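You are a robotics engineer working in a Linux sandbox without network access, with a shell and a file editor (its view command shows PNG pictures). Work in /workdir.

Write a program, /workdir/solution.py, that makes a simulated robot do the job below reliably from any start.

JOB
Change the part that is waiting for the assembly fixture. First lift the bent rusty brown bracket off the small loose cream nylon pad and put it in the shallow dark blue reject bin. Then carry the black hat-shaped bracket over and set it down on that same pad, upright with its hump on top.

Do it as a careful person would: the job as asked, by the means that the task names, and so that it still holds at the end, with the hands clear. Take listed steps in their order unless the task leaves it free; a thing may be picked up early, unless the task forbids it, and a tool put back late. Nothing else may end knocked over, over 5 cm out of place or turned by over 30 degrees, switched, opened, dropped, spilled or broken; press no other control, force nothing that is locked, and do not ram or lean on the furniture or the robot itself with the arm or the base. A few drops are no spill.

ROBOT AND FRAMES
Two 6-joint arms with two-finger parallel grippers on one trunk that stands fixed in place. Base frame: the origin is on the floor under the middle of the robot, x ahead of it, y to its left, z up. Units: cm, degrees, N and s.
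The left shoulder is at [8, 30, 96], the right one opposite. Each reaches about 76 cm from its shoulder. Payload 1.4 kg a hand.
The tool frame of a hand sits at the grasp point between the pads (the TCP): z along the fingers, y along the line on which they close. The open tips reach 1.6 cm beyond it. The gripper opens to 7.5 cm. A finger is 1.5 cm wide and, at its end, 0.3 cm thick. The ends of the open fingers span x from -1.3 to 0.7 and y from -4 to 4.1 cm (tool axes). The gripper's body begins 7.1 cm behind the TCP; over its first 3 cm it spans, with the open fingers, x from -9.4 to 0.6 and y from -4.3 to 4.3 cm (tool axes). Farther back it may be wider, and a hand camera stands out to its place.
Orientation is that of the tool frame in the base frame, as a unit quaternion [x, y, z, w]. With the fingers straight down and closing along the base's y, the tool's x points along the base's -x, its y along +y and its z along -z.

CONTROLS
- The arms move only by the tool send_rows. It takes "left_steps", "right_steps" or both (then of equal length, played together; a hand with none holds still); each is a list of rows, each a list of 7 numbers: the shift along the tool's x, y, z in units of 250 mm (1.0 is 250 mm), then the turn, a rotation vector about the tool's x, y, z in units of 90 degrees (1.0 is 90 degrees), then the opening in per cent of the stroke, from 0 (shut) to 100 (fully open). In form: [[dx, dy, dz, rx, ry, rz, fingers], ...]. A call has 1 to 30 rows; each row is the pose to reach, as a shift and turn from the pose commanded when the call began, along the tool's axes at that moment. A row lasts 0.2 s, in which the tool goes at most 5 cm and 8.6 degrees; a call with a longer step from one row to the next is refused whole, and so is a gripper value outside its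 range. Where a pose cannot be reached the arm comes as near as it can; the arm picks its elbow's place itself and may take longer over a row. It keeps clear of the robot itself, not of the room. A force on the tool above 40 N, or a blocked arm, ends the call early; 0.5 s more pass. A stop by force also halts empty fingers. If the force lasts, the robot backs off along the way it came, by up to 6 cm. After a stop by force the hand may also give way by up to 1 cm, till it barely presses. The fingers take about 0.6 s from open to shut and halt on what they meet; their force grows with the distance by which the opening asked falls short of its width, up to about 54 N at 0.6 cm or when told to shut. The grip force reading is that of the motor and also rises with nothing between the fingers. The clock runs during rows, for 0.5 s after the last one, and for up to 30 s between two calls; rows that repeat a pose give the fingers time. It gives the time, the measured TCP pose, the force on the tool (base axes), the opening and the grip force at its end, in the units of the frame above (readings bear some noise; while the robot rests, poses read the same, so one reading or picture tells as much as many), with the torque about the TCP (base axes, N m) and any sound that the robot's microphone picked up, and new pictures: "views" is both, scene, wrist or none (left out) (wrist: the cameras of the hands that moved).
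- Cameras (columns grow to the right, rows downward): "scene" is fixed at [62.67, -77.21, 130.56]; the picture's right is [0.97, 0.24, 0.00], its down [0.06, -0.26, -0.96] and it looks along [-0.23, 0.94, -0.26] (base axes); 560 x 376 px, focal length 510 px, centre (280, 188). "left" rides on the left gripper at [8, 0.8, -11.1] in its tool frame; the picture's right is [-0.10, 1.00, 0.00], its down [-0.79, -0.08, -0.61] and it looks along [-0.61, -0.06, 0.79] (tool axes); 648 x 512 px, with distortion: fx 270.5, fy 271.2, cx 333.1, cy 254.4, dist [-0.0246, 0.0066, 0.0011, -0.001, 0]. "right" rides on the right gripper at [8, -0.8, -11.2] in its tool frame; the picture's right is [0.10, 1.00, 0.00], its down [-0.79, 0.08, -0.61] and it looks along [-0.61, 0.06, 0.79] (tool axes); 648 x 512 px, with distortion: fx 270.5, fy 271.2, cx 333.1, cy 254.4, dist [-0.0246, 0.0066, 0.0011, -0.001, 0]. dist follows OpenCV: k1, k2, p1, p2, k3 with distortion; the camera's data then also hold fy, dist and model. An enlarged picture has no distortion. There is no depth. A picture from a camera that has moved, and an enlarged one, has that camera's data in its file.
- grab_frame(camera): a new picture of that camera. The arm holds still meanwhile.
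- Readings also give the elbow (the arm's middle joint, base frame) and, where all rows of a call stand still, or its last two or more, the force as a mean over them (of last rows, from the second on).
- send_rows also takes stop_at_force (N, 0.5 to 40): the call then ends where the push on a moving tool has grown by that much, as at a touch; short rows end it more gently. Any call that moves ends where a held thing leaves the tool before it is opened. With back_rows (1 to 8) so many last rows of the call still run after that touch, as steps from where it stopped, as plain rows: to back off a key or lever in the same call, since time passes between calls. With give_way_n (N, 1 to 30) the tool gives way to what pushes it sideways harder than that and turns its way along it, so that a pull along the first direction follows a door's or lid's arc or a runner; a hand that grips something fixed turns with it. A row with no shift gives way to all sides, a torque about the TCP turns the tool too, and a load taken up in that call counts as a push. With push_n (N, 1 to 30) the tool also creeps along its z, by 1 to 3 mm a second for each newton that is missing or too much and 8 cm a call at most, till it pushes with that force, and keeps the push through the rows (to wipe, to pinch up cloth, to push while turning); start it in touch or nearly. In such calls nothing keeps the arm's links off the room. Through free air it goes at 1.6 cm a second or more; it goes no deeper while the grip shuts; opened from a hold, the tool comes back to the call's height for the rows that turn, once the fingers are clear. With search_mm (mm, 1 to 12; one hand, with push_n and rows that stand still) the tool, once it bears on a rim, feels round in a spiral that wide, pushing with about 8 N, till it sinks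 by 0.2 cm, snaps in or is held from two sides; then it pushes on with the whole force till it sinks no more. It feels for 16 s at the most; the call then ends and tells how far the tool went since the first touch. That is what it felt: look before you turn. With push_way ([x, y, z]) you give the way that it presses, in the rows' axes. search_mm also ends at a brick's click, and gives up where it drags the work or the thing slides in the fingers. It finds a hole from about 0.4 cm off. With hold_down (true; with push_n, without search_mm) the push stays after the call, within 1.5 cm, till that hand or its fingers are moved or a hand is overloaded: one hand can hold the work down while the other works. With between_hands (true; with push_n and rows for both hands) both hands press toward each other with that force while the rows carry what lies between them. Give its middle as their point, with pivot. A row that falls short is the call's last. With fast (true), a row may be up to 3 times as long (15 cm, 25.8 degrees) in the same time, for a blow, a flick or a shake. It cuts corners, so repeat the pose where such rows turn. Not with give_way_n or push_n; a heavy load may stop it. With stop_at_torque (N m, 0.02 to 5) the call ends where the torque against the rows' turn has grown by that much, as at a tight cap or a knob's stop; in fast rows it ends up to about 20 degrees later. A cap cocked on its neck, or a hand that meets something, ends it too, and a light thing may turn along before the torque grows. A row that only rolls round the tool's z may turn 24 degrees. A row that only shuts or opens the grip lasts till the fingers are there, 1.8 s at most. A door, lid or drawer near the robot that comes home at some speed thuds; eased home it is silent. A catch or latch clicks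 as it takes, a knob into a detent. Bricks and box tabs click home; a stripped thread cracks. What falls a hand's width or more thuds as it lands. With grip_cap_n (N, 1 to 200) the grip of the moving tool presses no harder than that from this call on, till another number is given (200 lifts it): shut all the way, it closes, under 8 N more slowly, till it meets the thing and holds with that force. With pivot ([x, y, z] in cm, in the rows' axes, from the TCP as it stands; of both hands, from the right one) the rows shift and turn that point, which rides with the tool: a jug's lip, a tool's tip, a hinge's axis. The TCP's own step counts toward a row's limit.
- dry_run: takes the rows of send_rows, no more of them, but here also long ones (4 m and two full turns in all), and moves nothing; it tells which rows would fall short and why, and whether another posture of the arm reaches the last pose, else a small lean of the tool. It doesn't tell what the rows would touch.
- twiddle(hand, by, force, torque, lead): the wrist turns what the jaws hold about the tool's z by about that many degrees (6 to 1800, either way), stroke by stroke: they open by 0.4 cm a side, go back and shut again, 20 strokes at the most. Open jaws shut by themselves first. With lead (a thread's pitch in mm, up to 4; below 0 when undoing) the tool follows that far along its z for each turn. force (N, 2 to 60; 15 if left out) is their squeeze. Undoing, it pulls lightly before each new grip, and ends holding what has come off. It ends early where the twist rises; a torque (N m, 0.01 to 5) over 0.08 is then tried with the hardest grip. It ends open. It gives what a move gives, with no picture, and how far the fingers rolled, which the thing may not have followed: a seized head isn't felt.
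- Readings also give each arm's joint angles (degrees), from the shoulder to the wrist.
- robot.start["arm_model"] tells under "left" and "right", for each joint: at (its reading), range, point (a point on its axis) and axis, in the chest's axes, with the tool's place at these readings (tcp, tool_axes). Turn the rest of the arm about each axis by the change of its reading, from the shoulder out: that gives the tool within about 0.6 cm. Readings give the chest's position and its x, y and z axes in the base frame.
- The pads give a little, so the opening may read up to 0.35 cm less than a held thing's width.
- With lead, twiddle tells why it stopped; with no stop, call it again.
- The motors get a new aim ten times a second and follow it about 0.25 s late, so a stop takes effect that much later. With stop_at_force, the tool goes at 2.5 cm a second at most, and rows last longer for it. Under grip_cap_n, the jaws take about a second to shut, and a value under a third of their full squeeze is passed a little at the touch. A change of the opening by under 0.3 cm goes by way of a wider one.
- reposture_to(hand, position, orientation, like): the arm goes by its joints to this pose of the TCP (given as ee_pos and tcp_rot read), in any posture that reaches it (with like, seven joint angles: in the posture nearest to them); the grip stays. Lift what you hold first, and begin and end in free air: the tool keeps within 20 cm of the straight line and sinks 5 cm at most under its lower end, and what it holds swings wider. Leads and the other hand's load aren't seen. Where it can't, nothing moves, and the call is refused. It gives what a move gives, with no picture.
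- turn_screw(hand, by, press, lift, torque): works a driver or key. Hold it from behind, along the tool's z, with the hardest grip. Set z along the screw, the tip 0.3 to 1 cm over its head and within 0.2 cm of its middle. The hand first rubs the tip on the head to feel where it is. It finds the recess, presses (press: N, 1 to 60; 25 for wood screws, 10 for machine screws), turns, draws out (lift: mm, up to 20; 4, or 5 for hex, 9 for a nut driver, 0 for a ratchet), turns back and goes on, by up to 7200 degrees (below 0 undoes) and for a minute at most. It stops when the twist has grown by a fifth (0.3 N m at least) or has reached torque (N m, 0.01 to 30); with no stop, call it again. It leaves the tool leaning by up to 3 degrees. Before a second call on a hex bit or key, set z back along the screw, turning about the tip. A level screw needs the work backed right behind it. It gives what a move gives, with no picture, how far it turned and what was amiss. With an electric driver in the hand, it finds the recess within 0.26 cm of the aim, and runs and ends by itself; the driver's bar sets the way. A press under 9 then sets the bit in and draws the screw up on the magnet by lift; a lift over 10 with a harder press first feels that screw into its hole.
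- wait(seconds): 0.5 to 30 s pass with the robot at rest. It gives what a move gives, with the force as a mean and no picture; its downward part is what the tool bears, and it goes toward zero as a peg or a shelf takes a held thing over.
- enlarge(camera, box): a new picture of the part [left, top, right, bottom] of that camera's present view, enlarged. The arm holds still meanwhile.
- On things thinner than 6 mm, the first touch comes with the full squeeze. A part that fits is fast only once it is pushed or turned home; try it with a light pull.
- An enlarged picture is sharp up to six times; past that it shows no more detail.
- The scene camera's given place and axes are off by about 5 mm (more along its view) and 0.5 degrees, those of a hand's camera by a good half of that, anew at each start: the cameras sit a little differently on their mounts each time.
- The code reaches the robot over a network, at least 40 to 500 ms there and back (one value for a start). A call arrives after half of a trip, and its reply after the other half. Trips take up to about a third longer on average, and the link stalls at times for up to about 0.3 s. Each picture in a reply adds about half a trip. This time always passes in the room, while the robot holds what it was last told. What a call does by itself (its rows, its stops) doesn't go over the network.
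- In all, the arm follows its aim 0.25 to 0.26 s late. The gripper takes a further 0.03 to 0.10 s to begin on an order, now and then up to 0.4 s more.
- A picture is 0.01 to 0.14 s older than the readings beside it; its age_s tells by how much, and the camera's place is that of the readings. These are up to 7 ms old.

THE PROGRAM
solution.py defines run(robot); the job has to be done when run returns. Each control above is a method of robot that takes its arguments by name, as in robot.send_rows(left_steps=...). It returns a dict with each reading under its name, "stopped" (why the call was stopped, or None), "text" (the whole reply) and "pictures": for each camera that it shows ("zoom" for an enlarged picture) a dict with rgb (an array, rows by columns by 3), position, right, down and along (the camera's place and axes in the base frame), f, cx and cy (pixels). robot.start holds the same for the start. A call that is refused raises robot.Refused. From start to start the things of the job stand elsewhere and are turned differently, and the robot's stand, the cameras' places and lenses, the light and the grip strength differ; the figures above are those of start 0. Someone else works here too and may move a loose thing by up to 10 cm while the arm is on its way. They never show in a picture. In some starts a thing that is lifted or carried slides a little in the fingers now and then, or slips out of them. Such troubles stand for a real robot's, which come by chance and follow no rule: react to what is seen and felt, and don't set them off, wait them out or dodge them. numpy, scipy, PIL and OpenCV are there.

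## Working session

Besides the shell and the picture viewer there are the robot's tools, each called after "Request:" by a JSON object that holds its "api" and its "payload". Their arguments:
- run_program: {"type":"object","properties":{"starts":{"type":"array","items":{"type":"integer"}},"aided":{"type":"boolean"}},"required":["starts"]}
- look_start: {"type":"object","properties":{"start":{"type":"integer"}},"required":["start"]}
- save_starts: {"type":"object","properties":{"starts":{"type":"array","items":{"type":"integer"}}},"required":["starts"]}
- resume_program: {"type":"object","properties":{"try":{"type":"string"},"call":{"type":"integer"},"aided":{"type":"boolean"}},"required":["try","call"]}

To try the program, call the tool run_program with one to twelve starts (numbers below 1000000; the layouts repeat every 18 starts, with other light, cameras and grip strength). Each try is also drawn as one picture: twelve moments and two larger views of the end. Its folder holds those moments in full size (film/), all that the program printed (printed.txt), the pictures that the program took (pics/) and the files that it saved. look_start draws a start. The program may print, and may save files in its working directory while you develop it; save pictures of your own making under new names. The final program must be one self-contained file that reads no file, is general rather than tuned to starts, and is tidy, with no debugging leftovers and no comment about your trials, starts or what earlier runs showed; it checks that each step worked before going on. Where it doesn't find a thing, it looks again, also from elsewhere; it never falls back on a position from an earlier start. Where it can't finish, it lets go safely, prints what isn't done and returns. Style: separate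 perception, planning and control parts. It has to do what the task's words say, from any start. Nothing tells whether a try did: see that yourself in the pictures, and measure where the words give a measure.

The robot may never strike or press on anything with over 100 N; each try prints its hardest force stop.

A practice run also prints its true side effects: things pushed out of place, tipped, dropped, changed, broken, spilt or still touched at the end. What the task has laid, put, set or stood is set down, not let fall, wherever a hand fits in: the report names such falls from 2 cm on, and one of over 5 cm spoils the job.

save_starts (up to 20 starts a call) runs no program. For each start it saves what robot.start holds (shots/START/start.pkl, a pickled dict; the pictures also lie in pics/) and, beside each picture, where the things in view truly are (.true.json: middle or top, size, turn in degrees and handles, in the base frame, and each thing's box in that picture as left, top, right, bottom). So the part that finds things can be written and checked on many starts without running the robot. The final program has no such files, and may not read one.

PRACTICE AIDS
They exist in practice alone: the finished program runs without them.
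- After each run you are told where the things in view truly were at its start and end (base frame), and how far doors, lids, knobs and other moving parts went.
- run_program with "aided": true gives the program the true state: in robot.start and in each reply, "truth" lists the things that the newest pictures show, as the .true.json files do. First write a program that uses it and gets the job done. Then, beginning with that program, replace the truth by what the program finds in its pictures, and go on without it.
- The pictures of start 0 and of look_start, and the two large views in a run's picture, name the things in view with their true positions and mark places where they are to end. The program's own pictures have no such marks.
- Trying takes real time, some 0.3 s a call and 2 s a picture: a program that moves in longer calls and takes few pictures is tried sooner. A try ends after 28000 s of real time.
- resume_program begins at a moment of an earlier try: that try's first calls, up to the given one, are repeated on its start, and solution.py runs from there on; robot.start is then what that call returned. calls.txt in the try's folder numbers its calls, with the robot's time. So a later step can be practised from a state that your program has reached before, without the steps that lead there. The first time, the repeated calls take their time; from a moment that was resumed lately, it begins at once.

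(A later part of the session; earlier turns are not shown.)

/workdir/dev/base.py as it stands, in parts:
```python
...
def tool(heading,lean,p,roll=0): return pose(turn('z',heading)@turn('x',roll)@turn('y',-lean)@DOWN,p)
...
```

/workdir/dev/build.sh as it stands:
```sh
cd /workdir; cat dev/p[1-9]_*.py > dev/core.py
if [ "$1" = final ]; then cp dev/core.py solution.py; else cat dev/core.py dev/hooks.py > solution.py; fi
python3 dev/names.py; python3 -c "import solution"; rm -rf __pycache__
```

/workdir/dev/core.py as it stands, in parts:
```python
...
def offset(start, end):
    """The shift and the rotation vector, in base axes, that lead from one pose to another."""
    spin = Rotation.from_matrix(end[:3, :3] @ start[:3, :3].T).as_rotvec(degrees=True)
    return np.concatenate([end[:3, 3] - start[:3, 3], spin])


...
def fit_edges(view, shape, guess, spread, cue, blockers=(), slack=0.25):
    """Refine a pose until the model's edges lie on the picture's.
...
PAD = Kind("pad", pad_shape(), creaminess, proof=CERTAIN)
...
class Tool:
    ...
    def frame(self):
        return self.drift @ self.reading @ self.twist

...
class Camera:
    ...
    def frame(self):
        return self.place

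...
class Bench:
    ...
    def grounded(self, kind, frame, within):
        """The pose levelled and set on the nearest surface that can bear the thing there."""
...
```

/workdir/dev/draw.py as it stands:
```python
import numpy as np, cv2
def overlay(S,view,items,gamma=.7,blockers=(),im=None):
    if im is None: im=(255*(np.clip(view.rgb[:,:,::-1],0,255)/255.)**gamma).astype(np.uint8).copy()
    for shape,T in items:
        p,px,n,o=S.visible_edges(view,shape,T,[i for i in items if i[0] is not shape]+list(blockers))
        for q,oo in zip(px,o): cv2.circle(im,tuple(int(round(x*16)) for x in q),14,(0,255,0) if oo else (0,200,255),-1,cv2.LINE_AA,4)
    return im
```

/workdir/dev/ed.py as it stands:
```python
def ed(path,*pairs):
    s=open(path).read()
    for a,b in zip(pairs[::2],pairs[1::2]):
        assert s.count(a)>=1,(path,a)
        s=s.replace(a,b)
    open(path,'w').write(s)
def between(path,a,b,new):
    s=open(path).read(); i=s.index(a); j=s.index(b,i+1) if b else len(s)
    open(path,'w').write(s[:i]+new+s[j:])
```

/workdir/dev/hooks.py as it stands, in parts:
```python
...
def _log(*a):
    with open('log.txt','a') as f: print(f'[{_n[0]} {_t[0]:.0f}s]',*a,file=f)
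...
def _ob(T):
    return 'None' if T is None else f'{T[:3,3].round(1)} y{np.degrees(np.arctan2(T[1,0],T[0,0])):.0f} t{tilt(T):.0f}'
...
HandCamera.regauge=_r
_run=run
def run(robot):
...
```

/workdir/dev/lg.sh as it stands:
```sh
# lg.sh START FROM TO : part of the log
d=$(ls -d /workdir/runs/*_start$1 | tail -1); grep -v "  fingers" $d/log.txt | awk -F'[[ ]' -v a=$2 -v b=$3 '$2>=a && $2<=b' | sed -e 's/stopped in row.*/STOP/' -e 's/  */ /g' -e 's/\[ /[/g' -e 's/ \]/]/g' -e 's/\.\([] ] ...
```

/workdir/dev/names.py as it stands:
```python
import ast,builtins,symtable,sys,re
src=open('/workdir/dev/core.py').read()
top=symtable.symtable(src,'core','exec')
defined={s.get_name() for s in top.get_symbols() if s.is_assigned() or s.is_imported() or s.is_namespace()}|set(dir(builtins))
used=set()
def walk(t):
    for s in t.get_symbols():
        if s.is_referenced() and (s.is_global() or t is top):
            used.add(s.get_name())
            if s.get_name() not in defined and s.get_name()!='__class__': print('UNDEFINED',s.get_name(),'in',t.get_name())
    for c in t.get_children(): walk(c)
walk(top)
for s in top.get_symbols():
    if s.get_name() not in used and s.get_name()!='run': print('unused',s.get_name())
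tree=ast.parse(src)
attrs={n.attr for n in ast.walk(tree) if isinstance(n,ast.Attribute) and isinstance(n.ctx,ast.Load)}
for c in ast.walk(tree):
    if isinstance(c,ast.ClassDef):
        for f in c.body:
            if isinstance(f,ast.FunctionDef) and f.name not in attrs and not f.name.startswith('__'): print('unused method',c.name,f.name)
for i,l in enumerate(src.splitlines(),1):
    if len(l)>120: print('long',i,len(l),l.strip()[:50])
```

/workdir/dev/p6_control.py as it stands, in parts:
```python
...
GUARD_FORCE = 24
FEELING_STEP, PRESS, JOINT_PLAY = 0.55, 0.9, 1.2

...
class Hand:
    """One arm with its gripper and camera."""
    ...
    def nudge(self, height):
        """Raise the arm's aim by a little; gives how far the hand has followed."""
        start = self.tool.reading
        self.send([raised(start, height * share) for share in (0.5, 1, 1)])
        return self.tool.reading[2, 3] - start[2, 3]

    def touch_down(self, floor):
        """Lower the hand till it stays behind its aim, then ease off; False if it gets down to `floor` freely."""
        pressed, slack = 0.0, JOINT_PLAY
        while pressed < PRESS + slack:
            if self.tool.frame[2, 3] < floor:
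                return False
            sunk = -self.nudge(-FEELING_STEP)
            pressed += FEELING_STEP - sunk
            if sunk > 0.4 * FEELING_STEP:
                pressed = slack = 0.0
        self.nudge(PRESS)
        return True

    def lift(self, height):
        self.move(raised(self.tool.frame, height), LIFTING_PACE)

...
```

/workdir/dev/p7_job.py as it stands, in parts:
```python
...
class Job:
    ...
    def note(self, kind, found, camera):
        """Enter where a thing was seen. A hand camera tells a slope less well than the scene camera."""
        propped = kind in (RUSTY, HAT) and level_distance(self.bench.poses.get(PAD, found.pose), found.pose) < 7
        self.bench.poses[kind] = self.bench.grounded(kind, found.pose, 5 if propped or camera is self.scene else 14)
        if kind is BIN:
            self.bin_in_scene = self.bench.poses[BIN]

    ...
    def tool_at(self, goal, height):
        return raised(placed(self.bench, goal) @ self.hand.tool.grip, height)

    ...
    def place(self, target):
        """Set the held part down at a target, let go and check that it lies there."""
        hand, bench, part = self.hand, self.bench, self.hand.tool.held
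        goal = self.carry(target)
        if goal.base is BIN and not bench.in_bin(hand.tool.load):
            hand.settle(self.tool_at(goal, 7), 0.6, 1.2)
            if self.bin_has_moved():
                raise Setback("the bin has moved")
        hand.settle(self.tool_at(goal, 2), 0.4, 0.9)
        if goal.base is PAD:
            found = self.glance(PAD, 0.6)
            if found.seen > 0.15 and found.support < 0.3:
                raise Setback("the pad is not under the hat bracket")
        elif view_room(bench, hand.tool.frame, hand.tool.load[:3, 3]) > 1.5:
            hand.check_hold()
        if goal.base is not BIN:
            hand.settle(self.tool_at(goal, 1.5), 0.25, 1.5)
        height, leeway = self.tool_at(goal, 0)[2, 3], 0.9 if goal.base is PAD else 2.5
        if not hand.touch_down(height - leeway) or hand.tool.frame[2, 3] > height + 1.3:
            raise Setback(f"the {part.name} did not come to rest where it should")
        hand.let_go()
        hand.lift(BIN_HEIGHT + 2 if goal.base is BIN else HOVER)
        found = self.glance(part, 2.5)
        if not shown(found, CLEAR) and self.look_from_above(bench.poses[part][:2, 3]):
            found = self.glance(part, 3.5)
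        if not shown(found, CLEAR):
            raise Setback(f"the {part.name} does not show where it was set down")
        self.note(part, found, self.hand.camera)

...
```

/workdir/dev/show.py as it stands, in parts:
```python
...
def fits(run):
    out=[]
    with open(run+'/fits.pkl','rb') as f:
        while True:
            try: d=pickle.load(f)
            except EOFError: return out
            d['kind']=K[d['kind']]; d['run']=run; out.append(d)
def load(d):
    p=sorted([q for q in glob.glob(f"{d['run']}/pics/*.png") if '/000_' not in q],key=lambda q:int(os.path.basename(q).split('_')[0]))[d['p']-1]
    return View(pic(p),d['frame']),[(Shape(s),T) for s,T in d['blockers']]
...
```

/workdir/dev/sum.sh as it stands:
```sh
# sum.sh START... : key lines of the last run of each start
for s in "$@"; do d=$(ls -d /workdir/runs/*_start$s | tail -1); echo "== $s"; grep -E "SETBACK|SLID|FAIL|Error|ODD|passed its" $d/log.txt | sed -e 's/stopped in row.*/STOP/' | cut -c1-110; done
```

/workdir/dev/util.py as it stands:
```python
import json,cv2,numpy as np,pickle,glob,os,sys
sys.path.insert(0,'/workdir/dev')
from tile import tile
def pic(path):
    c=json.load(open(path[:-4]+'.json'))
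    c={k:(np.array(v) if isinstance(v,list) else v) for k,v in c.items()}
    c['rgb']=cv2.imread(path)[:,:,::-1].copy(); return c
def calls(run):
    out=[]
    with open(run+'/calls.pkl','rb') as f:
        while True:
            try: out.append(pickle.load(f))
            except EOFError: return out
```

```bash
cd /workdir; cat dev/ed.py; cat > /tmp/e1.py <<'EOF'
import sys; sys.path.insert(0,'dev')
from ed import *
ed('dev/p6_control.py','FEELING_STEP, PRESS, JOINT_PLAY = 0.55, 0.9, 1.2','FEELING_STEP, LIGHT_PRESS, FIRM_PRESS, JOINT_PLAY = 0.55, 0.4, 0.9, 1.2')
between('dev/p6_control.py','    def touch_down','    def lift','''    def touch_down(self, height, leeway):
        """Lower the hand till it stays behind its aim, then ease off; False if that is not near the given height."""
        pressed, slack = 0.0, JOINT_PLAY
        while True:
            above = self.tool.frame[2, 3] - height
            if above < -leeway:
                return False
            if pressed > slack + (LIGHT_PRESS if above < 0.4 else FIRM_PRESS):
                self.nudge(pressed)
                return above < max(leeway - 0.7, 1.2)
            sunk = -self.nudge(-FEELING_STEP)
            pressed += FEELING_STEP - sunk
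            if sunk > 0.4 * FEELING_STEP:
                pressed = slack = 0.0

''')
ed('dev/p7_job.py','''        height, leeway = self.tool_at(goal, 0)[2, 3], 0.9 if goal.base is PAD else 2.5
        if not hand.touch_down(height - leeway) or hand.tool.frame[2, 3] > height + 1.3:
''','''        if not hand.touch_down(self.tool_at(goal, 0)[2, 3], 0.9 if goal.base is PAD else 2.5):
''','5 if propped or camera is self.scene else 14)','5 if camera is self.scene else 7 if propped else 14)')
ed('dev/hooks.py','_run=run','''_td=Hand.touch_down
def _tdn(s,h,l):
    r=_td(s,h,l); _log('TOUCH',r,f'above {s.tool.frame[2,3]-h:.2f} leeway {l}','load',_ob(s.tool.load)); return r
Hand.touch_down=_tdn
_run=run''')
EOF
python3 /tmp/e1.py; sed -i 's/SETBACK|SLID|/SETBACK|TOUCH|SLID|/' dev/sum.sh; sh dev/build.sh; grep -n -A16 "def touch_down" dev/p6_control.py
```

```text
def ed(path,*pairs):
    s=open(path).read()
    for a,b in zip(pairs[::2],pairs[1::2]):
        assert s.count(a)>=1,(path,a)
        s=s.replace(a,b)
    open(path,'w').write(s)
def between(path,a,b,new):
    s=open(path).read(); i=s.index(a); j=s.index(b,i+1) if b else len(s)
    open(path,'w').write(s[:i]+new+s[j:])
long 1338 123 self.bench.poses[kind] = self.bench.grounded(kind,
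113:    def touch_down(self, height, leeway):
114-        """Lower the hand till it stays behind its aim, then ease off; False if that is not near the given height."""
115-        pressed, slack = 0.0, JOINT_PLAY
116-        while True:
117-            above = self.tool.frame[2, 3] - height
118-            if above < -leeway:
119-                return False
120-            if pressed > slack + (LIGHT_PRESS if above < 0.4 else FIRM_PRESS):
121-                self.nudge(pressed)
122-                return above < max(leeway - 0.7, 1.2)
123-            sunk = -self.nudge(-FEELING_STEP)
124-            pressed += FEELING_STEP - sunk
125-            if sunk > 0.4 * FEELING_STEP:
126-                pressed = slack = 0.0
127-
128-    def lift(self, height):
129-        self.move(raised(self.tool.frame, height), LIFTING_PACE)
```

```bash
cd /workdir; cat > /tmp/e2.py <<'EOF'
import sys; sys.path.insert(0,'dev')
from ed import *
ed('dev/p7_job.py','''        self.bench.poses[kind] = self.bench.grounded(kind, found.pose, 5 if camera is self.scene else 7 if propped else 14)
''','''        doubt = 5 if camera is self.scene else 7 if propped else 14
        self.bench.poses[kind] = self.bench.grounded(kind, found.pose, doubt)
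''')
EOF
python3 /tmp/e2.py; sh dev/build.sh
```

```text
(no output)
```

Request:
{"api": "run_program", "payload": {"starts": [199,203,206,218,219,221,224,225,229,233]}}

```text
start 199: the program ran to its end; ended at 200 s after 125 calls; force stops 0; side effects: none; picture: runs/018_start199/film.png
truly, at the start (base frame, cm): bent rusty bracket middle [58.0, 13.1, 91.9], turned -90.0 degrees; blue reject bin middle [48.9, 42.3, 95.0], turned -18.0 degrees; black hat bracket middle [58.1, 2.2, 91.1], turned -10.0 degrees; spare nylon rest pad middle [58.0, 12.9, 90.7], turned -90.0 degrees; fixture clamp switch middle [68.3, -44.0, 98.8], turned to 0.0 degrees (shut 0.0, open 90.0)
truly, at the end (base frame, cm): blue reject bin middle [48.9, 42.3, 95.0], turned -18.0 degrees; black hat bracket middle [57.9, 13.4, 92.5], turned 23.0 degrees; spare nylon rest pad middle [58.0, 13.1, 90.7], turned -90.0 degrees
truly, parts that move: fixture clamp switch turns from 0 (shut) to 90 (open) degrees: 0 at the start, 0 to 0 on the way, 0 at the end; front left clamp arm turns from 0 (shut) to 115 (open) degrees: 115 at the start, 115 to 115 on the way, 115 at the end
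Looking again: the hat bracket is not where it was.
Looking again: the hat bracket has left the fingers.
Looking again: the hat bracket cannot be set down as it is held.
Done: the rusty bracket is in the reject bin and the hat bracket stands on the pad.

start 203: the program ran to its end; ended at 125 s after 71 calls; force stops 0; side effects: none; picture: runs/018_start203/film.png
truly, at the start (base frame, cm): bent rusty bracket middle [53.0, -7.3, 91.9], turned -90.0 degrees; blue reject bin middle [47.5, 17.0, 95.0], turned 7.0 degrees; black hat bracket middle [41.9, -16.5, 91.1], turned -96.0 degrees; spare nylon rest pad middle [53.0, -7.5, 90.7], turned -90.0 degrees
truly, at the end (base frame, cm): blue reject bin middle [47.5, 17.0, 95.0], turned 7.0 degrees; black hat bracket middle [53.0, -7.9, 92.5], turned -149.0 degrees; spare nylon rest pad middle [53.6, -7.5, 90.7], turned -89.0 degrees
Done: the rusty bracket is in the reject bin and the hat bracket stands on the pad.

start 206: the program ran to its end; ended at 238 s after 109 calls; force stops 0; side effects: none; picture: runs/018_start206/film.png
truly, at the start (base frame, cm): bent rusty bracket middle [58.0, -0.3, 91.9], turned -90.0 degrees; blue reject bin middle [49.6, 22.6, 95.0], turned -1.0 degrees; black hat bracket middle [50.5, -17.8, 91.1], turned 125.0 degrees; spare nylon rest pad middle [58.0, -0.5, 90.7], turned -90.0 degrees
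truly, at the end (base frame, cm): bent rusty bracket middle [48.6, 21.8, 91.5], turned 176.0 degrees; blue reject bin middle [49.6, 22.6, 95.0], turned -1.0 degrees; black hat bracket middle [58.1, -0.2, 92.5], turned -142.0 degrees; spare nylon rest pad middle [58.0, -0.3, 90.7], turned -90.0 degrees
truly, parts that move: fixture clamp switch turns from 0 (shut) to 90 (open) degrees: 0 at the start, 0 to 0 on the way, 0 at the end; main switch turns from 0 (shut) to 90 (open) degrees: 90 at the start, 90 to 90 on the way, 90 at the end; gun test button slides from 0 (shut) to 4 (open) mm: -0 at the start, -0 to -0 on the way, -0 at the end
Looking again: the rusty bracket has left the fingers.
Done: the rusty bracket is in the reject bin and the hat bracket stands on the pad.

start 218: the program ran to its end; ended at 170 s after 97 calls; force stops 0; side effects: none; picture: runs/018_start218/film.png
truly, at the start (base frame, cm): bent rusty bracket middle [63.0, -13.3, 91.9], turned -90.0 degrees; blue reject bin middle [52.7, 15.2, 95.0], turned -11.0 degrees; black hat bracket middle [50.6, -19.0, 91.1], turned 58.0 degrees; spare nylon rest pad middle [63.0, -13.5, 90.7], turned -90.0 degrees
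truly, at the end (base frame, cm): bent rusty bracket middle [52.4, 7.4, 91.5], turned -11.0 degrees; blue reject bin middle [52.7, 15.2, 95.0], turned -11.0 degrees; black hat bracket middle [63.0, -13.5, 92.5], turned 36.0 degrees; spare nylon rest pad middle [62.9, -13.5, 90.7], turned -90.0 degrees
truly, parts that move: front left clamp arm turns from 0 (shut) to 115 (open) degrees: 115 at the start, 115 to 115 on the way, 115 at the end
Looking again: the hat bracket is not where it was.
Looking again: the pad is not where it was.
Done: the rusty bracket is in the reject bin and the hat bracket stands on the pad.

start 219: the program ran to its end; ended at 193 s after 99 calls; force stops 0; side effects: none; picture: runs/018_start219/film.png
truly, at the start (base frame, cm): bent rusty bracket middle [68.0, -16.9, 91.9], turned -90.0 degrees; blue reject bin middle [60.6, 13.2, 95.0], turned -9.0 degrees; black hat bracket middle [58.2, -23.9, 91.1], turned -89.0 degrees; spare nylon rest pad middle [68.0, -17.1, 90.7], turned -90.0 degrees
truly, at the end (base frame, cm): bent rusty bracket middle [59.0, 21.2, 91.5], turned -99.0 degrees; blue reject bin middle [60.6, 13.2, 95.0], turned -10.0 degrees; black hat bracket middle [68.1, -17.2, 92.5], turned -43.0 degrees; spare nylon rest pad middle [68.4, -16.9, 90.7], turned -91.0 degrees
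truly, parts that move: front left clamp arm turns from 0 (shut) to 115 (open) degrees: 115 at the start, 115 to 115 on the way, 115 at the end
Done: the rusty bracket is in the reject bin and the hat bracket stands on the pad.

start 221: the program ran to its end; ended at 130 s after 69 calls; force stops 0; side effects: none; picture: runs/018_start221/film.png
truly, at the start (base frame, cm): bent rusty bracket middle [53.0, -7.3, 91.9], turned -90.0 degrees; blue reject bin middle [47.5, 17.0, 95.0], turned 7.0 degrees; black hat bracket middle [41.9, -16.5, 91.1], turned -96.0 degrees; spare nylon rest pad middle [53.0, -7.5, 90.7], turned -90.0 degrees
truly, at the end (base frame, cm): blue reject bin middle [47.5, 17.0, 95.0], turned 7.0 degrees; black hat bracket middle [52.8, -7.6, 92.5], turned -149.0 degrees; spare nylon rest pad middle [53.0, -7.5, 90.7], turned -89.0 degrees
Done: the rusty bracket is in the reject bin and the hat bracket stands on the pad.

start 224: the program ran to its end; ended at 185 s after 95 calls; force stops 0; side effects: none; picture: runs/018_start224/film.png
truly, at the start (base frame, cm): bent rusty bracket middle [58.0, -0.3, 91.9], turned -90.0 degrees; blue reject bin middle [49.6, 22.6, 95.0], turned -1.0 degrees; black hat bracket middle [50.5, -17.8, 91.1], turned 125.0 degrees; spare nylon rest pad middle [58.0, -0.5, 90.7], turned -90.0 degrees
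truly, at the end (base frame, cm): bent rusty bracket middle [51.4, 15.1, 91.5], turned -179.0 degrees; blue reject bin middle [49.6, 22.6, 95.0], turned -1.0 degrees; black hat bracket middle [58.4, -0.3, 92.5], turned -127.0 degrees; spare nylon rest pad middle [58.3, -0.4, 90.7], turned -90.0 degrees
truly, parts that move: gun test button slides from 0 (shut) to 4 (open) mm: -0 at the start, -0 to -0 on the way, -0 at the end; main switch turns from 0 (shut) to 90 (open) degrees: 90 at the start, 90 to 90 on the way, 90 at the end; fixture clamp switch turns from 0 (shut) to 90 (open) degrees: 0 at the start, 0 to 0 on the way, 0 at the end
Looking again: the pad is not where it was.
Done: the rusty bracket is in the reject bin and the hat bracket stands on the pad.

start 225: the program ran to its end; ended at 217 s after 116 calls; force stops 0; side effects: none; picture: runs/018_start225/film.png
truly, at the start (base frame, cm): bent rusty bracket middle [63.0, -4.4, 91.9], turned -90.0 degrees; blue reject bin middle [50.3, 35.3, 95.0], turned -179.0 degrees; black hat bracket middle [64.7, -27.5, 91.1], turned 0.0 degrees; spare nylon rest pad middle [63.0, -4.6, 90.7], turned -90.0 degrees; fixture clamp switch middle [73.3, -39.0, 98.8], turned to 0.0 degrees (shut 0.0, open 90.0)
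truly, at the end (base frame, cm): bent rusty bracket middle [51.6, 33.2, 91.5], turned -70.0 degrees; blue reject bin middle [50.3, 35.3, 95.0], turned -179.0 degrees; black hat bracket middle [62.7, -4.5, 92.5], turned 35.0 degrees; spare nylon rest pad middle [62.9, -4.7, 90.7], turned -87.0 degrees
truly, parts that move: fixture clamp switch turns from 0 (shut) to 90 (open) degrees: 0 at the start, 0 to 0 on the way, 0 at the end; front right clamp arm turns from 0 (shut) to 115 (open) degrees: 115 at the start, 115 to 115 on the way, 115 at the end; gun test button slides from 0 (shut) to 4 (open) mm: -0 at the start, -0 to -0 on the way, -0 at the end; far clamp switch turns from 0 (shut) to 90 (open) degrees: 90 at the start, 90 to 90 on the way, 90 at the end; reset button slides from 0 (shut) to 4 (open) mm: -0 at the start, -0 to -0 on the way, -0 at the end; emergency stop button slides from 0 (shut) to 8 (open) mm: 0 at the start, 0 to 0 on the way, 0 at the end; main switch turns from 0 (shut) to 90 (open) degrees: 90 at the start, 90 to 90 on the way, 90 at the end; air valve lever turns from 0 (shut) to 90 (open) degrees: 90 at the start, 90 to 90 on the way, 90 at the end
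Done: the rusty bracket is in the reject bin and the hat bracket stands on the pad.

start 229: the program ran to its end; ended at 167 s after 100 calls; force stops 0; side effects: none; picture: runs/018_start229/film.png
truly, at the start (base frame, cm): bent rusty bracket middle [63.0, -7.7, 91.9], turned -90.0 degrees; blue reject bin middle [52.9, 30.2, 95.0], turned 16.0 degrees; black hat bracket middle [52.2, -9.5, 91.1], turned -53.0 degrees; spare nylon rest pad middle [63.0, -7.9, 90.7], turned -90.0 degrees
truly, at the end (base frame, cm): bent rusty bracket middle [49.7, 34.6, 91.5], turned -73.0 degrees; blue reject bin middle [52.9, 30.2, 95.0], turned 16.0 degrees; black hat bracket middle [62.9, -8.1, 92.5], turned 33.0 degrees; spare nylon rest pad middle [63.3, -7.8, 90.7], turned -89.0 degrees
Done: the rusty bracket is in the reject bin and the hat bracket stands on the pad.

start 233: the program ran to its end; ended at 217 s after 112 calls; force stops 0; side effects: none; picture: runs/018_start233/film.png
truly, at the start (base frame, cm): bent rusty bracket middle [68.0, -16.6, 91.9], turned -90.0 degrees; blue reject bin middle [57.8, 16.2, 95.0], turned 178.0 degrees; black hat bracket middle [59.8, -30.9, 91.1], turned 113.0 degrees; spare nylon rest pad middle [68.0, -16.8, 90.7], turned -90.0 degrees
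truly, at the end (base frame, cm): bent rusty bracket middle [59.9, 9.8, 91.5], turned -74.0 degrees; blue reject bin middle [57.8, 16.2, 95.0], turned 178.0 degrees; black hat bracket middle [68.2, -16.9, 92.5], turned -156.0 degrees; spare nylon rest pad middle [68.0, -16.9, 90.7], turned -90.0 degrees
truly, parts that move: fixture clamp switch turns from 0 (shut) to 90 (open) degrees: 0 at the start, 0 to 0 on the way, 0 at the end; main switch turns from 0 (shut) to 90 (open) degrees: 90 at the start, 90 to 90 on the way, 90 at the end; gun test button slides from 0 (shut) to 4 (open) mm: -0 at the start, -0 to -0 on the way, -0 at the end; far clamp switch turns from 0 (shut) to 90 (open) degrees: 90 at the start, 90 to 90 on the way, 90 at the end; front right clamp arm turns from 0 (shut) to 115 (open) degrees: 115 at the start, 115 to 115 on the way, 115 at the end
Done: the rusty bracket is in the reject bin and the hat bracket stands on the pad.
```

```bash
cd /workdir; sh dev/sum.sh 199 203 206 218 219 221 224 225 229 233 | sed -e 's/  */ /g'
```

```text
== 199
[36 62s] TOUCH True above 0.36 leeway 2.5 load [50.8 48.7 91.8] y-37 t0
[42 78s] align l FAIL drift [-1.3 1. 0.2] twist [ 0. -0. 3.]
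[42 78s] SETBACK the hat bracket is not where it was
[71 121s] SLIDE [0. 0. 0.] [0. 0. 0.] s0.07 gap 3.45 tip [-0.18 0. -0.66]
[72 123s] SETBACK the hat bracket has left the fingers
[90 152s] SLIDE [ 0.85 -0.04 0.84] [ 2. -9. -1.] s0.81 gap 4.3 tip [0.08 0.03 0.39]
[90 152s] SETBACK the hat bracket cannot be set down as it is held
[94 159s] SLIDE [0.24 0.01 0.47] [-1. 8. -0.] s0.99 gap 4.3 tip [-0.05 0.01 0.91]
[95 159s] SLIDE [0. 0. 0.] [0. 0. 0.] s0.99 gap 4.3 tip [-0.05 0.01 0.91]
[96 159s] SLIDE [0. 0. 0.] [0. 0. 0.] s0.00 gap 4.3 tip [-0.05 0.01 0.91]
[101 159s] SLIDE [0. 0. 0.] [0. 0. 0.] s0.99 gap 4.3 tip [-0.05 0.01 0.91]
[102 159s] SLIDE [0. 0. 0.] [0. 0. 0.] s0.00 gap 4.3 tip [-0.05 0.01 0.91]
[106 168s] SLIDE [0. 0. 0.] [0. 0. 0.] s0.99 gap 4.3 tip [-0.04 0. 0.9 ]
[107 168s] SLIDE [0. 0. 0.] [0. 0. 0.] s0.99 gap 4.3 tip [-0.04 0. 0.9 ]
[108 168s] SLIDE [0. 0. 0.] [0. 0. 0.] s0.00 gap 4.3 tip [-0.04 0. 0.9 ]
[120 188s] TOUCH True above 0.02 leeway 0.9 load [56.9 13.2 92.5] y22 t2
== 203
[37 63s] TOUCH True above -0.07 leeway 2.5 load [47. 9.9 93.1] y-87 t22
[60 104s] SLIDE [0.58 0.04 0.49] [-1. 11. -0.] s0.83 gap 4.34 tip [-0.12 -0.07 -0.19]
[66 113s] TOUCH True above -0.21 leeway 0.9 load [53.6 -6.8 92.3] y36 t1
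== 206
[36 74s] SLIDE [ 0.34 -0.09 0.18] [ 4. 1. -4.] s0.97 gap 6.35 tip [ 0.48 0.08 -0.88]
[43 90s] SETBACK the rusty bracket has left the fingers
[72 156s] TOUCH True above 0.07 leeway 2.5 load [48.3 21.5 91.5] y178 t1
[95 208s] SLIDE [ 0.47 -0.02 0.02] [-0. -7. -0.] s0.68 gap 4.33 tip [-0.26 0. -0.7 ]
[104 224s] TOUCH True above 1.55 leeway 0.9 load [57.8 -0.3 94. ] y-143 t1
== 218
[46 86s] TOUCH True above 0.45 leeway 2.5 load [51.4 8.3 93.7] y-7 t23
[52 98s] SETBACK the hat bracket is not where it was
[74 132s] SETBACK the pad is not where it was
[79 139s] SLIDE [0. 0. 0.] [0. 0. 0.] s0.99 gap 4.34 tip [-0.11 -0.05 -0.7 ]
[92 159s] TOUCH True above 0.20 leeway 0.9 load [ 62.5 -12.7 92.7] y36 t1
== 219
[37 62s] TOUCH True above 0.02 leeway 2.5 load [ 54.1 -12.5 91.6] y-120 t11
[66 127s] TOUCH True above -0.05 leeway 2.5 load [58.9 22.2 92.2] y-99 t22
[84 164s] SLIDE [ 0.14 -0. 0.16] [-0. 5. 0.] s0.59 gap 4.85 tip [ 0.01 -0.04 -0.09]
[94 180s] TOUCH True above -0.19 leeway 0.9 load [ 68.5 -16.4 92.3] y136 t1
== 221
[38 70s] TOUCH True above -0.01 leeway 2.5 load [47. 10. 93.2] y-87 t22
[58 108s] SLIDE [0.56 0.01 0.42] [-0. 10. -0.] s0.87 gap 4.33 tip [-0.02 -0.01 -0.33]
[64 118s] TOUCH True above 0.09 leeway 0.9 load [53.4 -7.2 92.6] y32 t1
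== 224
[48 89s] TOUCH True above -0.30 leeway 2.5 load [49.8 14.3 92.3] y-178 t14
[70 139s] SLIDE [0.44 0. 0.38] [-1. 8. 1.] s0.85 gap 4.35 tip [ 0.02 0.04 -0.16]
[70 139s] SETBACK the pad is not where it was
[76 148s] SLIDE [-0.36 -0.04 -0.46] [ 0. -8. 0.] s0.95 gap 4.35 tip [ 0.06 0.04 -0.71]
[82 159s] SLIDE [0.45 0.02 0.35] [-0. 8. -0.] s0.86 gap 4.35 tip [ 0.02 0.05 -0.16]
[89 170s] TOUCH True above 0.25 leeway 0.9 load [58.4 0.4 92.8] y-132 t3
== 225
[48 75s] TOUCH True above -0.02 leeway 2.5 load [52.1 1.7 91.6] y-59 t11
[79 138s] TOUCH True above -0.51 leeway 2.5 load [50. 32.4 90.9] y-71 t0
[88 161s] align r SLID drift [-0. -0.3 -1.2] twist [-0. 3. 4.]
[104 193s] SLIDE [ 0.65 -0.03 0. ] [ 0. 1. -0.] s0.86 gap 4.34 tip [ 0.32 -0. -0.56]
[111 204s] TOUCH True above 0.38 leeway 0.9 load [62.8 -4.4 92.9] y33 t2
== 229
[40 55s] TOUCH True above 0.17 leeway 2.5 load [53. 2.1 91.4] y-90 t2
[69 110s] TOUCH True above 0.32 leeway 2.5 load [48.7 33.7 92.2] y-74 t12
[90 148s] SLIDE [ 0.42 -0.03 0.3 ] [1. 8. 0.] s0.87 gap 4.33 tip [-0.05 -0.01 -0.23]
[95 156s] TOUCH True above 0.02 leeway 0.9 load [63.4 -8.1 92.5] y-147 t1
== 233
[37 64s] TOUCH True above -0.57 leeway 2.5 load [ 54.1 -10.1 91. ] y-15 t10
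[78 144s] TOUCH True above 0.17 leeway 2.5 load [59. 11.8 92.1] y-74 t12
[107 204s] TOUCH True above 0.14 leeway 0.9 load [ 68.5 -16.5 92.6] y-155 t1
```

```bash
cd /workdir; sh dev/lg.sh 206 90 109; echo; sh dev/lg.sh 224 64 92
```

```text
[90 196s] mv r 7 [49.4 -16.5 95.2] h-54 r-1 l43 err [-0.2 -0.1 -0.7] 1 gap 4.33 F [-1 -1 -2] 
[91 196s] hold [-0.05 0.02 -0.06] [0 0 1] s0.81 gap 4.33 tip [-0.01 0.03 -1]
[91 196s] GOAL pad [57.5 -0.8 93.1] h46 r-1 l43 [57.9 -0.3 92.5] y-135 t0 c2.0 sp2.8 rm2.8
[92 200s] mv r 7 [49.3 -16.4 104.5] h-54 r4 l45 err [-0.1 0.2 -0.6] 1 gap 4.33 F [-0 -1 -3] 
[93 206s] mv r 28 [57.5 -0.8 104.5] h46 r-3 l51 err [-0.3 -0.2 1.2] 1 gap 4.33 F [-1 -0 1] 
[94 208s] mv r 7 [57.5 -0.8 96.5] h46 r-1 l43 err [0 -0 0.7] 1 gap 4.33 F [1 1 0] 
[95 208s] SLIDE [0.47 -0.02 0.02] [-0 -7 -0] s0.68 gap 4.33 tip [-0.26 0 -0.7]
[95 208s] track pad [57.8 1 91] y1 t3 s0.92 v0.51 d[-0.2 1.3 0.3] [3 -1 -0]
[95 208s] align r same drift [-0.4 0 0.2] twist [4 3 -2]
[95 208s] GOAL pad [57.8 -0.5 93.4] h38 r-1 l36 [57.9 -0.3 92.5] y-143 t0 c2.1 sp1.5 rm1.9
[96 212s] mv r 6 [57.8 -0.5 96.9] h38 r-1 l38 err [0.4 -0.2 -0.3] 1 gap 4.33 F [-2 -1 -2] 
[97 214s] mv r 5 [57.8 -0.5 95.4] h38 r-1 l39 err [0.2 -0.1 -1.2] 1 gap 4.33 F [8 4 2] 
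[98 216s] mv r 4 [57.8 -0.5 95.2] h38 r-1 l37 err [-0.1 0.1 -0.3] 0 gap 4.33 F [1 -1 -2] 
[99 216s] hold [0.15 -0 0.1] [0 3 -0] s0.78 gap 4.33 tip [-0.34 -0 -0.51]
[99 216s] track pad [57.6 -0.5 91.2] y1 t2 s0.66 v0.37 d[-0.3 -0.1 0.5] [1 -2 0]
[100 218s] mv r 3 [57.6 -0.4 94.3] h38 r-1 l37 err [0.1 0.1 0.5] 0 gap 4.33 F [5 2 -1] 
[101 220s] mv r 3 [57.7 -0.4 94.2] h38 r-1 l37 err [-0 0 0] 0 gap 4.33 F [10 5 2] 
[102 221s] mv r 3 [57.7 -0.4 93.7] h38 r-1 l38 err [0.1 0.1 0.5] 1 gap 4.33 F [8 3 2] 
[103 223s] mv r 3 [57.8 -0.3 93.7] h38 r-1 l38 err [0 0 0.5] 0 gap 4.33 F [9 4 4] 
[104 224s] mv r 3 [57.8 -0.3 95.2] h38 r-1 l39 err [-0.2 -0.1 -0] 0 gap 4.33 F [-2 -3 -2] 
[104 224s] TOUCH True above 1.55 leeway 0.9 load [57.8 -0.3 94] y-143 t1
[105 226s] mv r 3 [57.6 -0.4 95.2] h38 r-1 l38 err [0 0 0] 0 gap 5.85 F [-2 -1 -1] 
[106 229s] mv r 10 [57.6 -0.4 100.7] h37 r-2 l42 err [0.2 0.1 -0.7] 0 gap 5.85 F [12 5 4] 
[107 229s] track hat [57.8 -0.7 93.1] y-143 t3 s0.94 v1.00 d[-0 -0.4 0.6] [-3 -0 -0]
[108 232s] mv r 4 [57.7 -0.3 105] h37 r-3 l48 err [0.1 0.1 -0] 0 gap 5.85 F [4 2 1] 
[109 238s] mv r 27 [24.5 -30 105] h0 r-0 l12 err [0.3 -0.1 0.1] 1 gap 5.85 F [2 2 1] 
[109 238s] END

[64 124s] mv r 5 [49.8 -16.4 92] h-55 r-1 l44 err [0 -0.1 0.1] 0 gap 4.35 F [-4 -1 -0] 
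[65 126s] mv r 7 [49.8 -16.5 95.4] h-55 r-1 l44 err [-0.1 -0.1 -0.4] 1 gap 4.35 F [4 3 -2] 
[66 126s] hold [-0.11 0.03 -0.03] [0 -0 0] s0.79 gap 4.35 tip [0.1 0.04 -0.73]
[66 126s] GOAL pad [56.4 -1.7 93.3] h42 r-0 l44 [57 -1.1 92.5] y-139 t0 c1.9 sp4.5 rm2.9
[67 130s] mv r 7 [49.7 -16.5 104.7] h-55 r5 l46 err [0.1 -0 -0.7] 1 gap 4.35 F [3 3 -1] 
[68 136s] mv r 27 [56.4 -1.7 104.7] h42 r-1 l48 err [-0.4 -0.3 1.3] 2 gap 4.35 F [-7 -2 -5] 
[69 139s] mv r 7 [56.4 -1.7 96.7] h42 r-0 l44 err [0.1 0.1 -0.3] 0 gap 4.35 F [-9 -3 -4] 
[70 139s] SLIDE [0.44 0 0.38] [-1 8 1] s0.85 gap 4.35 tip [0.02 0.04 -0.16]
[70 139s] track pad [58.6 0.2 90.5] y8 t10 s0.65 v0.57 d[1.7 1.4 -0.2] [7 7 6]
[70 139s] SETBACK the pad is not where it was
[71 144s] mv r 13 [56.5 -1.6 104] h42 r-1 l45 err [0 0 -0.4] 1 gap 4.35 F [7 4 2] 
[72 144s] track reject bin [48.1 22 95.2] y0 t0 s0.83 v1.00 d[0 0 0.2] [-0 0 -0]
[73 145s] mv r 2 [56.6 -1.6 105] h42 r-1 l47 err [0 -0 -0.6] 1 gap 4.35 F [-7 -4 -6] 
[74 148s] mv r 7 [50 -5.1 105] h30 r-0 l31 err [0.2 -0.2 0.7] 1 gap 4.35 F [-5 -3 -5] 
[75 148s] hold [-0.04 0.03 0.07] [-0 -0 -0] s0.88 gap 4.35 tip [0.1 0.07 -0.15]
[76 148s] SLIDE [-0.36 -0.04 -0.46] [0 -8 0] s0.95 gap 4.35 tip [0.06 0.04 -0.71]
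[76 148s] identify pad [58 0.2 91.6] y180 t1 s0.95 v0.90 
[76 148s] GOAL pad [57.5 -0.4 93.4] h48 r-1 l44 [58 0.2 92.5] y-132 t0 c3.3 sp3.5 rm1.9
[76 148s] GOAL pad [57.5 -0.4 93.4] h48 r-1 l44 [58 0.2 92.5] y-132 t0 c3.3 sp3.5 rm1.9
[77 152s] mv r 8 [57.5 -0.4 105.7] h48 r-3 l52 err [-0.4 0.1 0.4] 1 gap 4.35 F [-11 -4 -6] 
[78 154s] mv r 7 [57.5 -0.4 96.8] h48 r-1 l44 err [0.3 0.1 0.7] 1 gap 4.35 F [-1 0 2] 
[79 154s] hold [-0.05 -0 0.03] [0 -1 -0] s0.80 gap 4.35 tip [0.13 0.04 -0.72]
[79 154s] track pad [58.2 0.1 91.5] y179 t3 s0.88 v0.88 d[0.2 -0.1 0.8] [1 -2 -1]
[79 154s] align r same drift [-0.2 1.1 -0.3] twist [2 3 -1]
[79 154s] GOAL pad [57.4 -0.4 93.3] h48 r-1 l44 [58 0.2 92.5] y-132 t0 c2.2 sp4.6 rm1.9
[80 157s] mv r 5 [57.4 -0.4 95.3] h49 r-1 l43 err [0 0.1 -1.7] 2 gap 4.35 F [13 6 1] 
[81 159s] mv r 5 [57.4 -0.4 95] h48 r-1 l43 err [-0 0 -0.1] 1 gap 4.35 F [6 4 1] 
[82 159s] SLIDE [0.45 0.02 0.35] [-0 8 -0] s0.86 gap 4.35 tip [0.02 0.05 -0.16]
[82 159s] track pad [58 0.3 90.8] y-179 t1 s0.58 v0.49 d[0.1 0.1 0.1] [1 -1 1]
[83 162s] mv r 6 [57.4 -0.5 94.9] h48 r-1 l52 err [-0.1 0.1 0] 0 gap 4.35 F [9 5 0] 
[84 163s] mv r 3 [57.3 -0.4 94.3] h48 r-1 l52 err [0.2 -0 0.4] 0 gap 4.35 F [4 3 -1] 
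[85 165s] mv r 3 [57.5 -0.5 94.2] h48 r-1 l53 err [0 -0 0.2] 0 gap 4.35 F [3 1 -0] 
[86 166s] mv r 3 [57.5 -0.5 93.9] h48 r-2 l53 err [0.1 -0 0.3] 0 gap 4.35 F [3 2 0] 
[87 168s] mv r 3 [57.5 -0.5 93.7] h48 r-2 l53 err [0 0 0.3] 0 gap 4.35 F [3 1 0] 
[88 169s] mv r 3 [57.5 -0.5 93.5] h48 r-2 l54 err [0.2 0.2 0.6] 1 gap 4.35 F [3 1 1] 
[89 170s] mv r 3 [57.7 -0.3 94.6] h48 r-2 l55 err [0 -0.1 -0.5] 0 gap 4.35 F [-2 -1 -1] 
[89 170s] TOUCH True above 0.25 leeway 0.9 load [58.4 0.4 92.8] y-132 t3
[90 172s] mv r 3 [57.8 -0.3 94] h48 r-2 l55 err [-0 0 0] 0 gap 5.85 F [-1 -0 -0] 
[91 175s] mv r 10 [57.8 -0.3 99.6] h48 r-2 l55 err [0.1 -0.1 -0.9] 1 gap 5.85 F [-1 0 -2] 
[92 175s] track hat [58.3 0.4 92.6] y-128 t1 s0.84 v1.00 d[-0.1 0 0.1] [-1 0 5]
```

```bash
cd /workdir; cat dev/show.py; python3 dev/show.py 224:70,76,82 218:74 221:58 206:95
```

```text
from util import *
import core as S
from core import *
from draw import overlay
K={k.name:k for k in (RUSTY,HAT,PAD,BIN)}
def fits(run):
    out=[]
    with open(run+'/fits.pkl','rb') as f:
        while True:
            try: d=pickle.load(f)
            except EOFError: return out
            d['kind']=K[d['kind']]; d['run']=run; out.append(d)
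def load(d):
    p=sorted([q for q in glob.glob(f"{d['run']}/pics/*.png") if '/000_' not in q],key=lambda q:int(os.path.basename(q).split('_')[0]))[d['p']-1]
    return View(pic(p),d['frame']),[(Shape(s),T) for s,T in d['blockers']]
def draw(d,P=None):
    v,bl=load(d); im=overlay(S,v,[(d['kind'].shape,d['pose'] if P is None else P)],blockers=bl)
    cv2.putText(im,f"{d['run'].split('start')[1]}:{d['n']} {d['kind'].name[:5]} {d['support']:.2f}",(5,30),0,1,(0,0,255),2); return im
if __name__=='__main__':
    ims=[]
    for a in sys.argv[1:]:
        s,ns=a.split(':'); run=sorted(glob.glob(f'runs/*_start{s}'))[-1]
        ims+=[draw(d) for d in fits(run) if not ns or str(d['n']) in ns.split(',')]
    n=2 if len(ims)<3 else 3 if len(ims)<7 else 4 if len(ims)<13 else 5
    tile(ims,n,scale={2:.9,3:.65,4:.55,5:.47}[n])
```

View /workdir/dev/t.png

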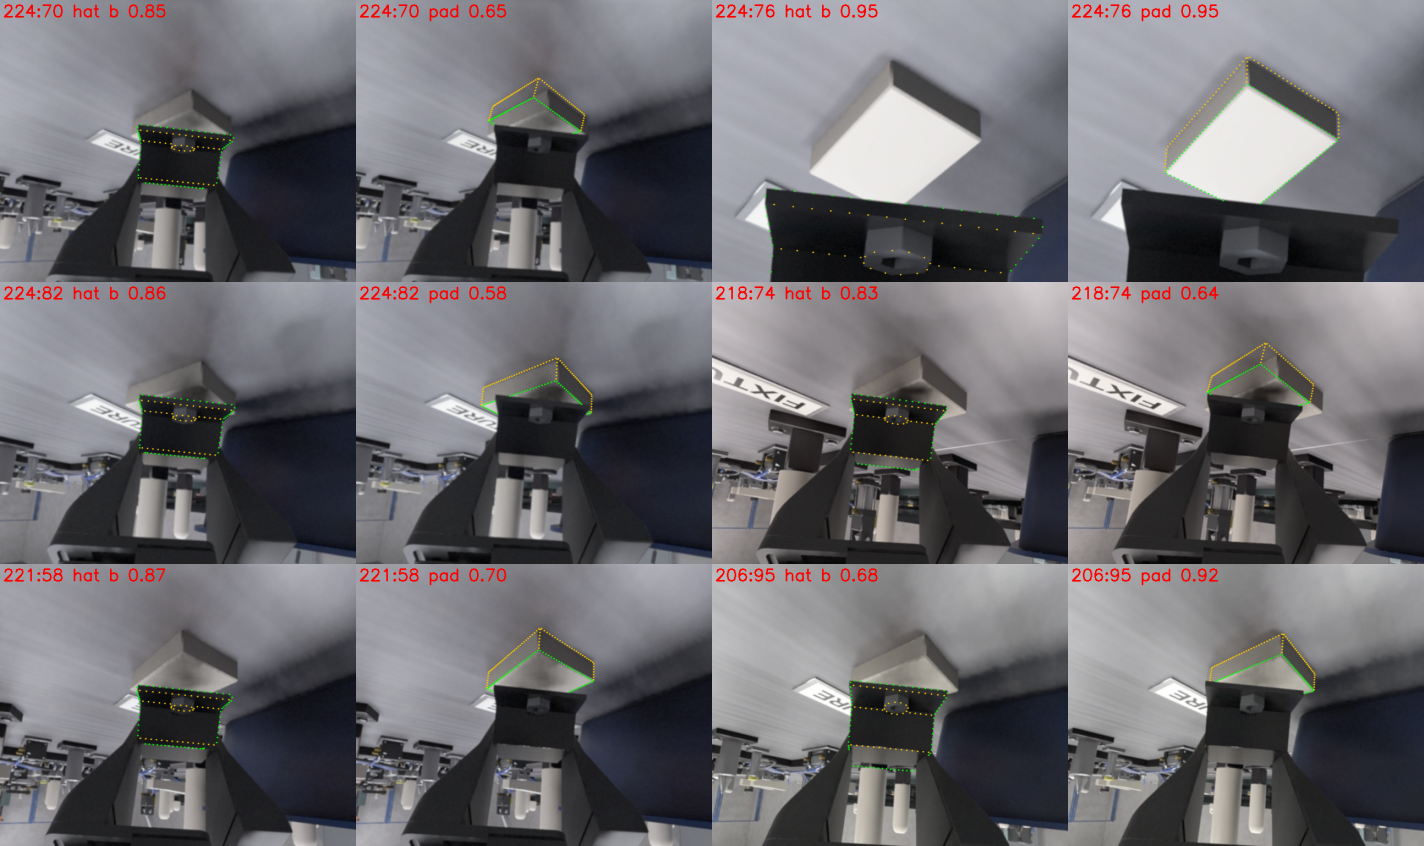

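```bash
cd /workdir; for r in 015 016 018; do echo $r; for d in runs/${r}_*; do grep -A1 "track pad" $d/log.txt | grep -B1 -E "align|SETBACK" | grep "track pad" | grep -o "s[01]\.[0-9]* v[01]\.[0-9]*" | tr '\n' ';'; done; echo; done
cat > dev/t14.py <<'EOF'
from show import *
np.set_printoptions(suppress=True,linewidth=200)
for run in sorted(glob.glob('runs/01[5-9]_*')):
    for d in fits(run):
        if d['name']!='hold' or d['support']<0.05: continue
        o=offset(d['guess'],d['pose'])
        if np.linalg.norm(o[:3])<.25 and np.linalg.norm(o[3:])<4: continue
        v,bl=load(d); k=d['kind']
        a=fit_edges(v,k.shape,d['guess'],(1,1,1,5,5,5),k.cue,bl,.15); b=fit_edges(v,k.shape,d['pose'],(1e-3,)*6,k.cue,bl,.05)
        oa=offset(d['guess'],a.pose)
        print(run[5:].replace('_start',':'),d['n'],k.name[:3],f'stay {a.support:.2f}/{a.detail:.2f} {np.linalg.norm(oa[:3]):.1f} {oa[4]:.0f} | new {b.support:.2f}/{b.detail:.2f} v{b.seen:.1f}',o[[0,2,4]].round(1))
EOF
python3 dev/t14.py
```

```text
015
s0.95 v1.00;s0.92 v1.00;s0.94 v1.00;s0.95 v1.00;s0.95 v0.70;s0.89 v0.65;s0.95 v1.00;s0.94 v0.52;s0.95 v1.00;s0.94 v1.00;s0.95 v0.69;s0.95 v0.90;
016
s0.88 v1.00;s0.95 v1.00;s0.94 v1.00;s0.88 v0.89;s0.79 v0.48;s0.94 v0.86;s0.93 v1.00;s0.90 v1.00;s0.91 v1.00;s0.92 v1.00;
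018
s0.89 v0.57;s0.92 v1.00;s0.92 v0.51;s0.64 v0.57;s0.83 v0.70;s0.88 v1.00;s0.90 v0.98;s0.65 v0.57;s0.88 v0.88;s0.88 v0.79;s0.92 v0.72;s0.81 v0.50;
015:11 89 rus stay 0.87/0.78 0.4 -0 | new 0.88/0.78 v0.9 [ 0.2  0.4 -0.1]
015:11 118 rus stay 0.98/0.92 0.4 0 | new 0.98/0.93 v0.7 [ 0.1 -0.3  0.5]
015:4 118 rus stay 0.89/0.71 0.4 1 | new 0.90/0.70 v0.8 [0.2 0.4 1.1]
016:198 48 rus stay 0.80/0.73 0.5 -1 | new 0.80/0.73 v0.9 [ 0.2  0.4 -0.9]
016:198 83 hat stay 0.63/0.73 0.3 0 | new 0.62/0.71 v1.0 [0.2 0.2 0.3]
016:201 90 hat stay 0.52/0.63 0.0 -0 | new 0.58/0.62 v1.0 [0.1 0.2 6. ]
016:203 83 hat stay 0.74/0.75 0.0 0 | new 0.82/0.59 v0.8 [ 0.6  0.4 11.4]
016:204 57 rus stay 0.95/0.85 0.4 0 | new 0.95/0.85 v1.0 [0.3 0.3 0.4]
016:204 83 hat stay 0.71/0.64 0.1 -1 | new 0.77/0.56 v0.7 [-0.2 -0.2 -4.2]
016:206 264 hat stay 0.79/0.81 0.4 -0 | new 0.79/0.79 v0.8 [ 0.2  0.4 -0.3]
016:206 313 hat stay 0.79/0.61 0.3 -5 | new 0.89/0.65 v0.7 [0.4 0.3 7.5]
016:215 145 hat stay 0.71/0.59 0.0 0 | new 0.95/0.89 v0.8 [0.2 0.2 4.4]
017:199 29 rus stay 0.96/0.85 0.7 0 | new 0.94/0.85 v0.9 [0.3 0.6 0.1]
017:199 107 hat stay 0.40/0.29 0.2 -5 | new 0.74/0.82 v0.8 [ 0.4  0.1 -0.8]
017:199 181 hat stay 0.80/0.75 0.4 -4 | new 0.80/0.75 v0.8 [ 0.1  0.4 -3.7]
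017:199 261 rus stay 0.40/0.45 1.2 -0 | new 0.95/0.85 v0.9 [ 0.3  0.6 -0.3]
017:199 294 hat stay 0.84/0.82 0.4 4 | new 0.86/0.84 v0.7 [-0.3  0.3  3.9]
017:199 413 hat stay 0.94/0.89 0.3 1 | new 0.94/0.88 v0.8 [-0.1  0.3  1. ]
017:4 64 hat stay 0.42/0.34 0.8 -5 | new 0.88/0.85 v0.7 [ 0.5  0.1 -1.3]
017:4 98 rus stay 0.70/0.62 0.6 2 | new 0.95/0.88 v1.0 [0.4 0.4 0.2]
018:199 90 hat stay 0.51/0.35 0.4 2 | new 0.81/0.69 v0.8 [ 0.9  0.8 -8.9]
018:199 94 hat stay 0.99/0.95 0.5 8 | new 0.99/0.95 v0.8 [0.2 0.5 8.3]
018:203 60 hat stay 0.71/0.76 0.0 0 | new 0.83/0.62 v0.7 [ 0.6  0.5 11.1]
018:206 36 rus stay 0.97/0.94 0.4 1 | new 0.97/0.94 v0.9 [0.3 0.2 0.5]
018:206 95 hat stay 0.53/0.39 0.4 2 | new 0.68/0.61 v0.7 [ 0.5  0.  -7.3]
018:219 84 hat stay 0.58/0.62 0.2 5 | new 0.59/0.62 v1.0 [0.1 0.2 5.2]
018:221 58 hat stay 0.78/0.59 0.3 -5 | new 0.87/0.65 v0.7 [ 0.6  0.4 10.4]
018:224 70 hat stay 0.71/0.54 0.2 -3 | new 0.85/0.63 v0.7 [0.4 0.4 8.2]
018:224 76 hat stay 0.95/0.76 0.6 -8 | new 0.95/0.76 v0.4 [-0.4 -0.5 -7.7]
018:224 82 hat stay 0.76/0.57 0.2 -3 | new 0.86/0.64 v0.7 [0.5 0.3 8.2]
018:225 100 hat stay 0.77/0.79 0.2 1 | new 0.73/0.78 v0.7 [ 0.1 -0.2  0.9]
018:225 104 hat stay 0.50/0.38 0.6 -0 | new 0.86/0.84 v0.7 [0.6 0.  1.2]
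018:229 90 hat stay 0.77/0.80 0.0 -0 | new 0.87/0.69 v0.7 [0.4 0.3 7.5]
```

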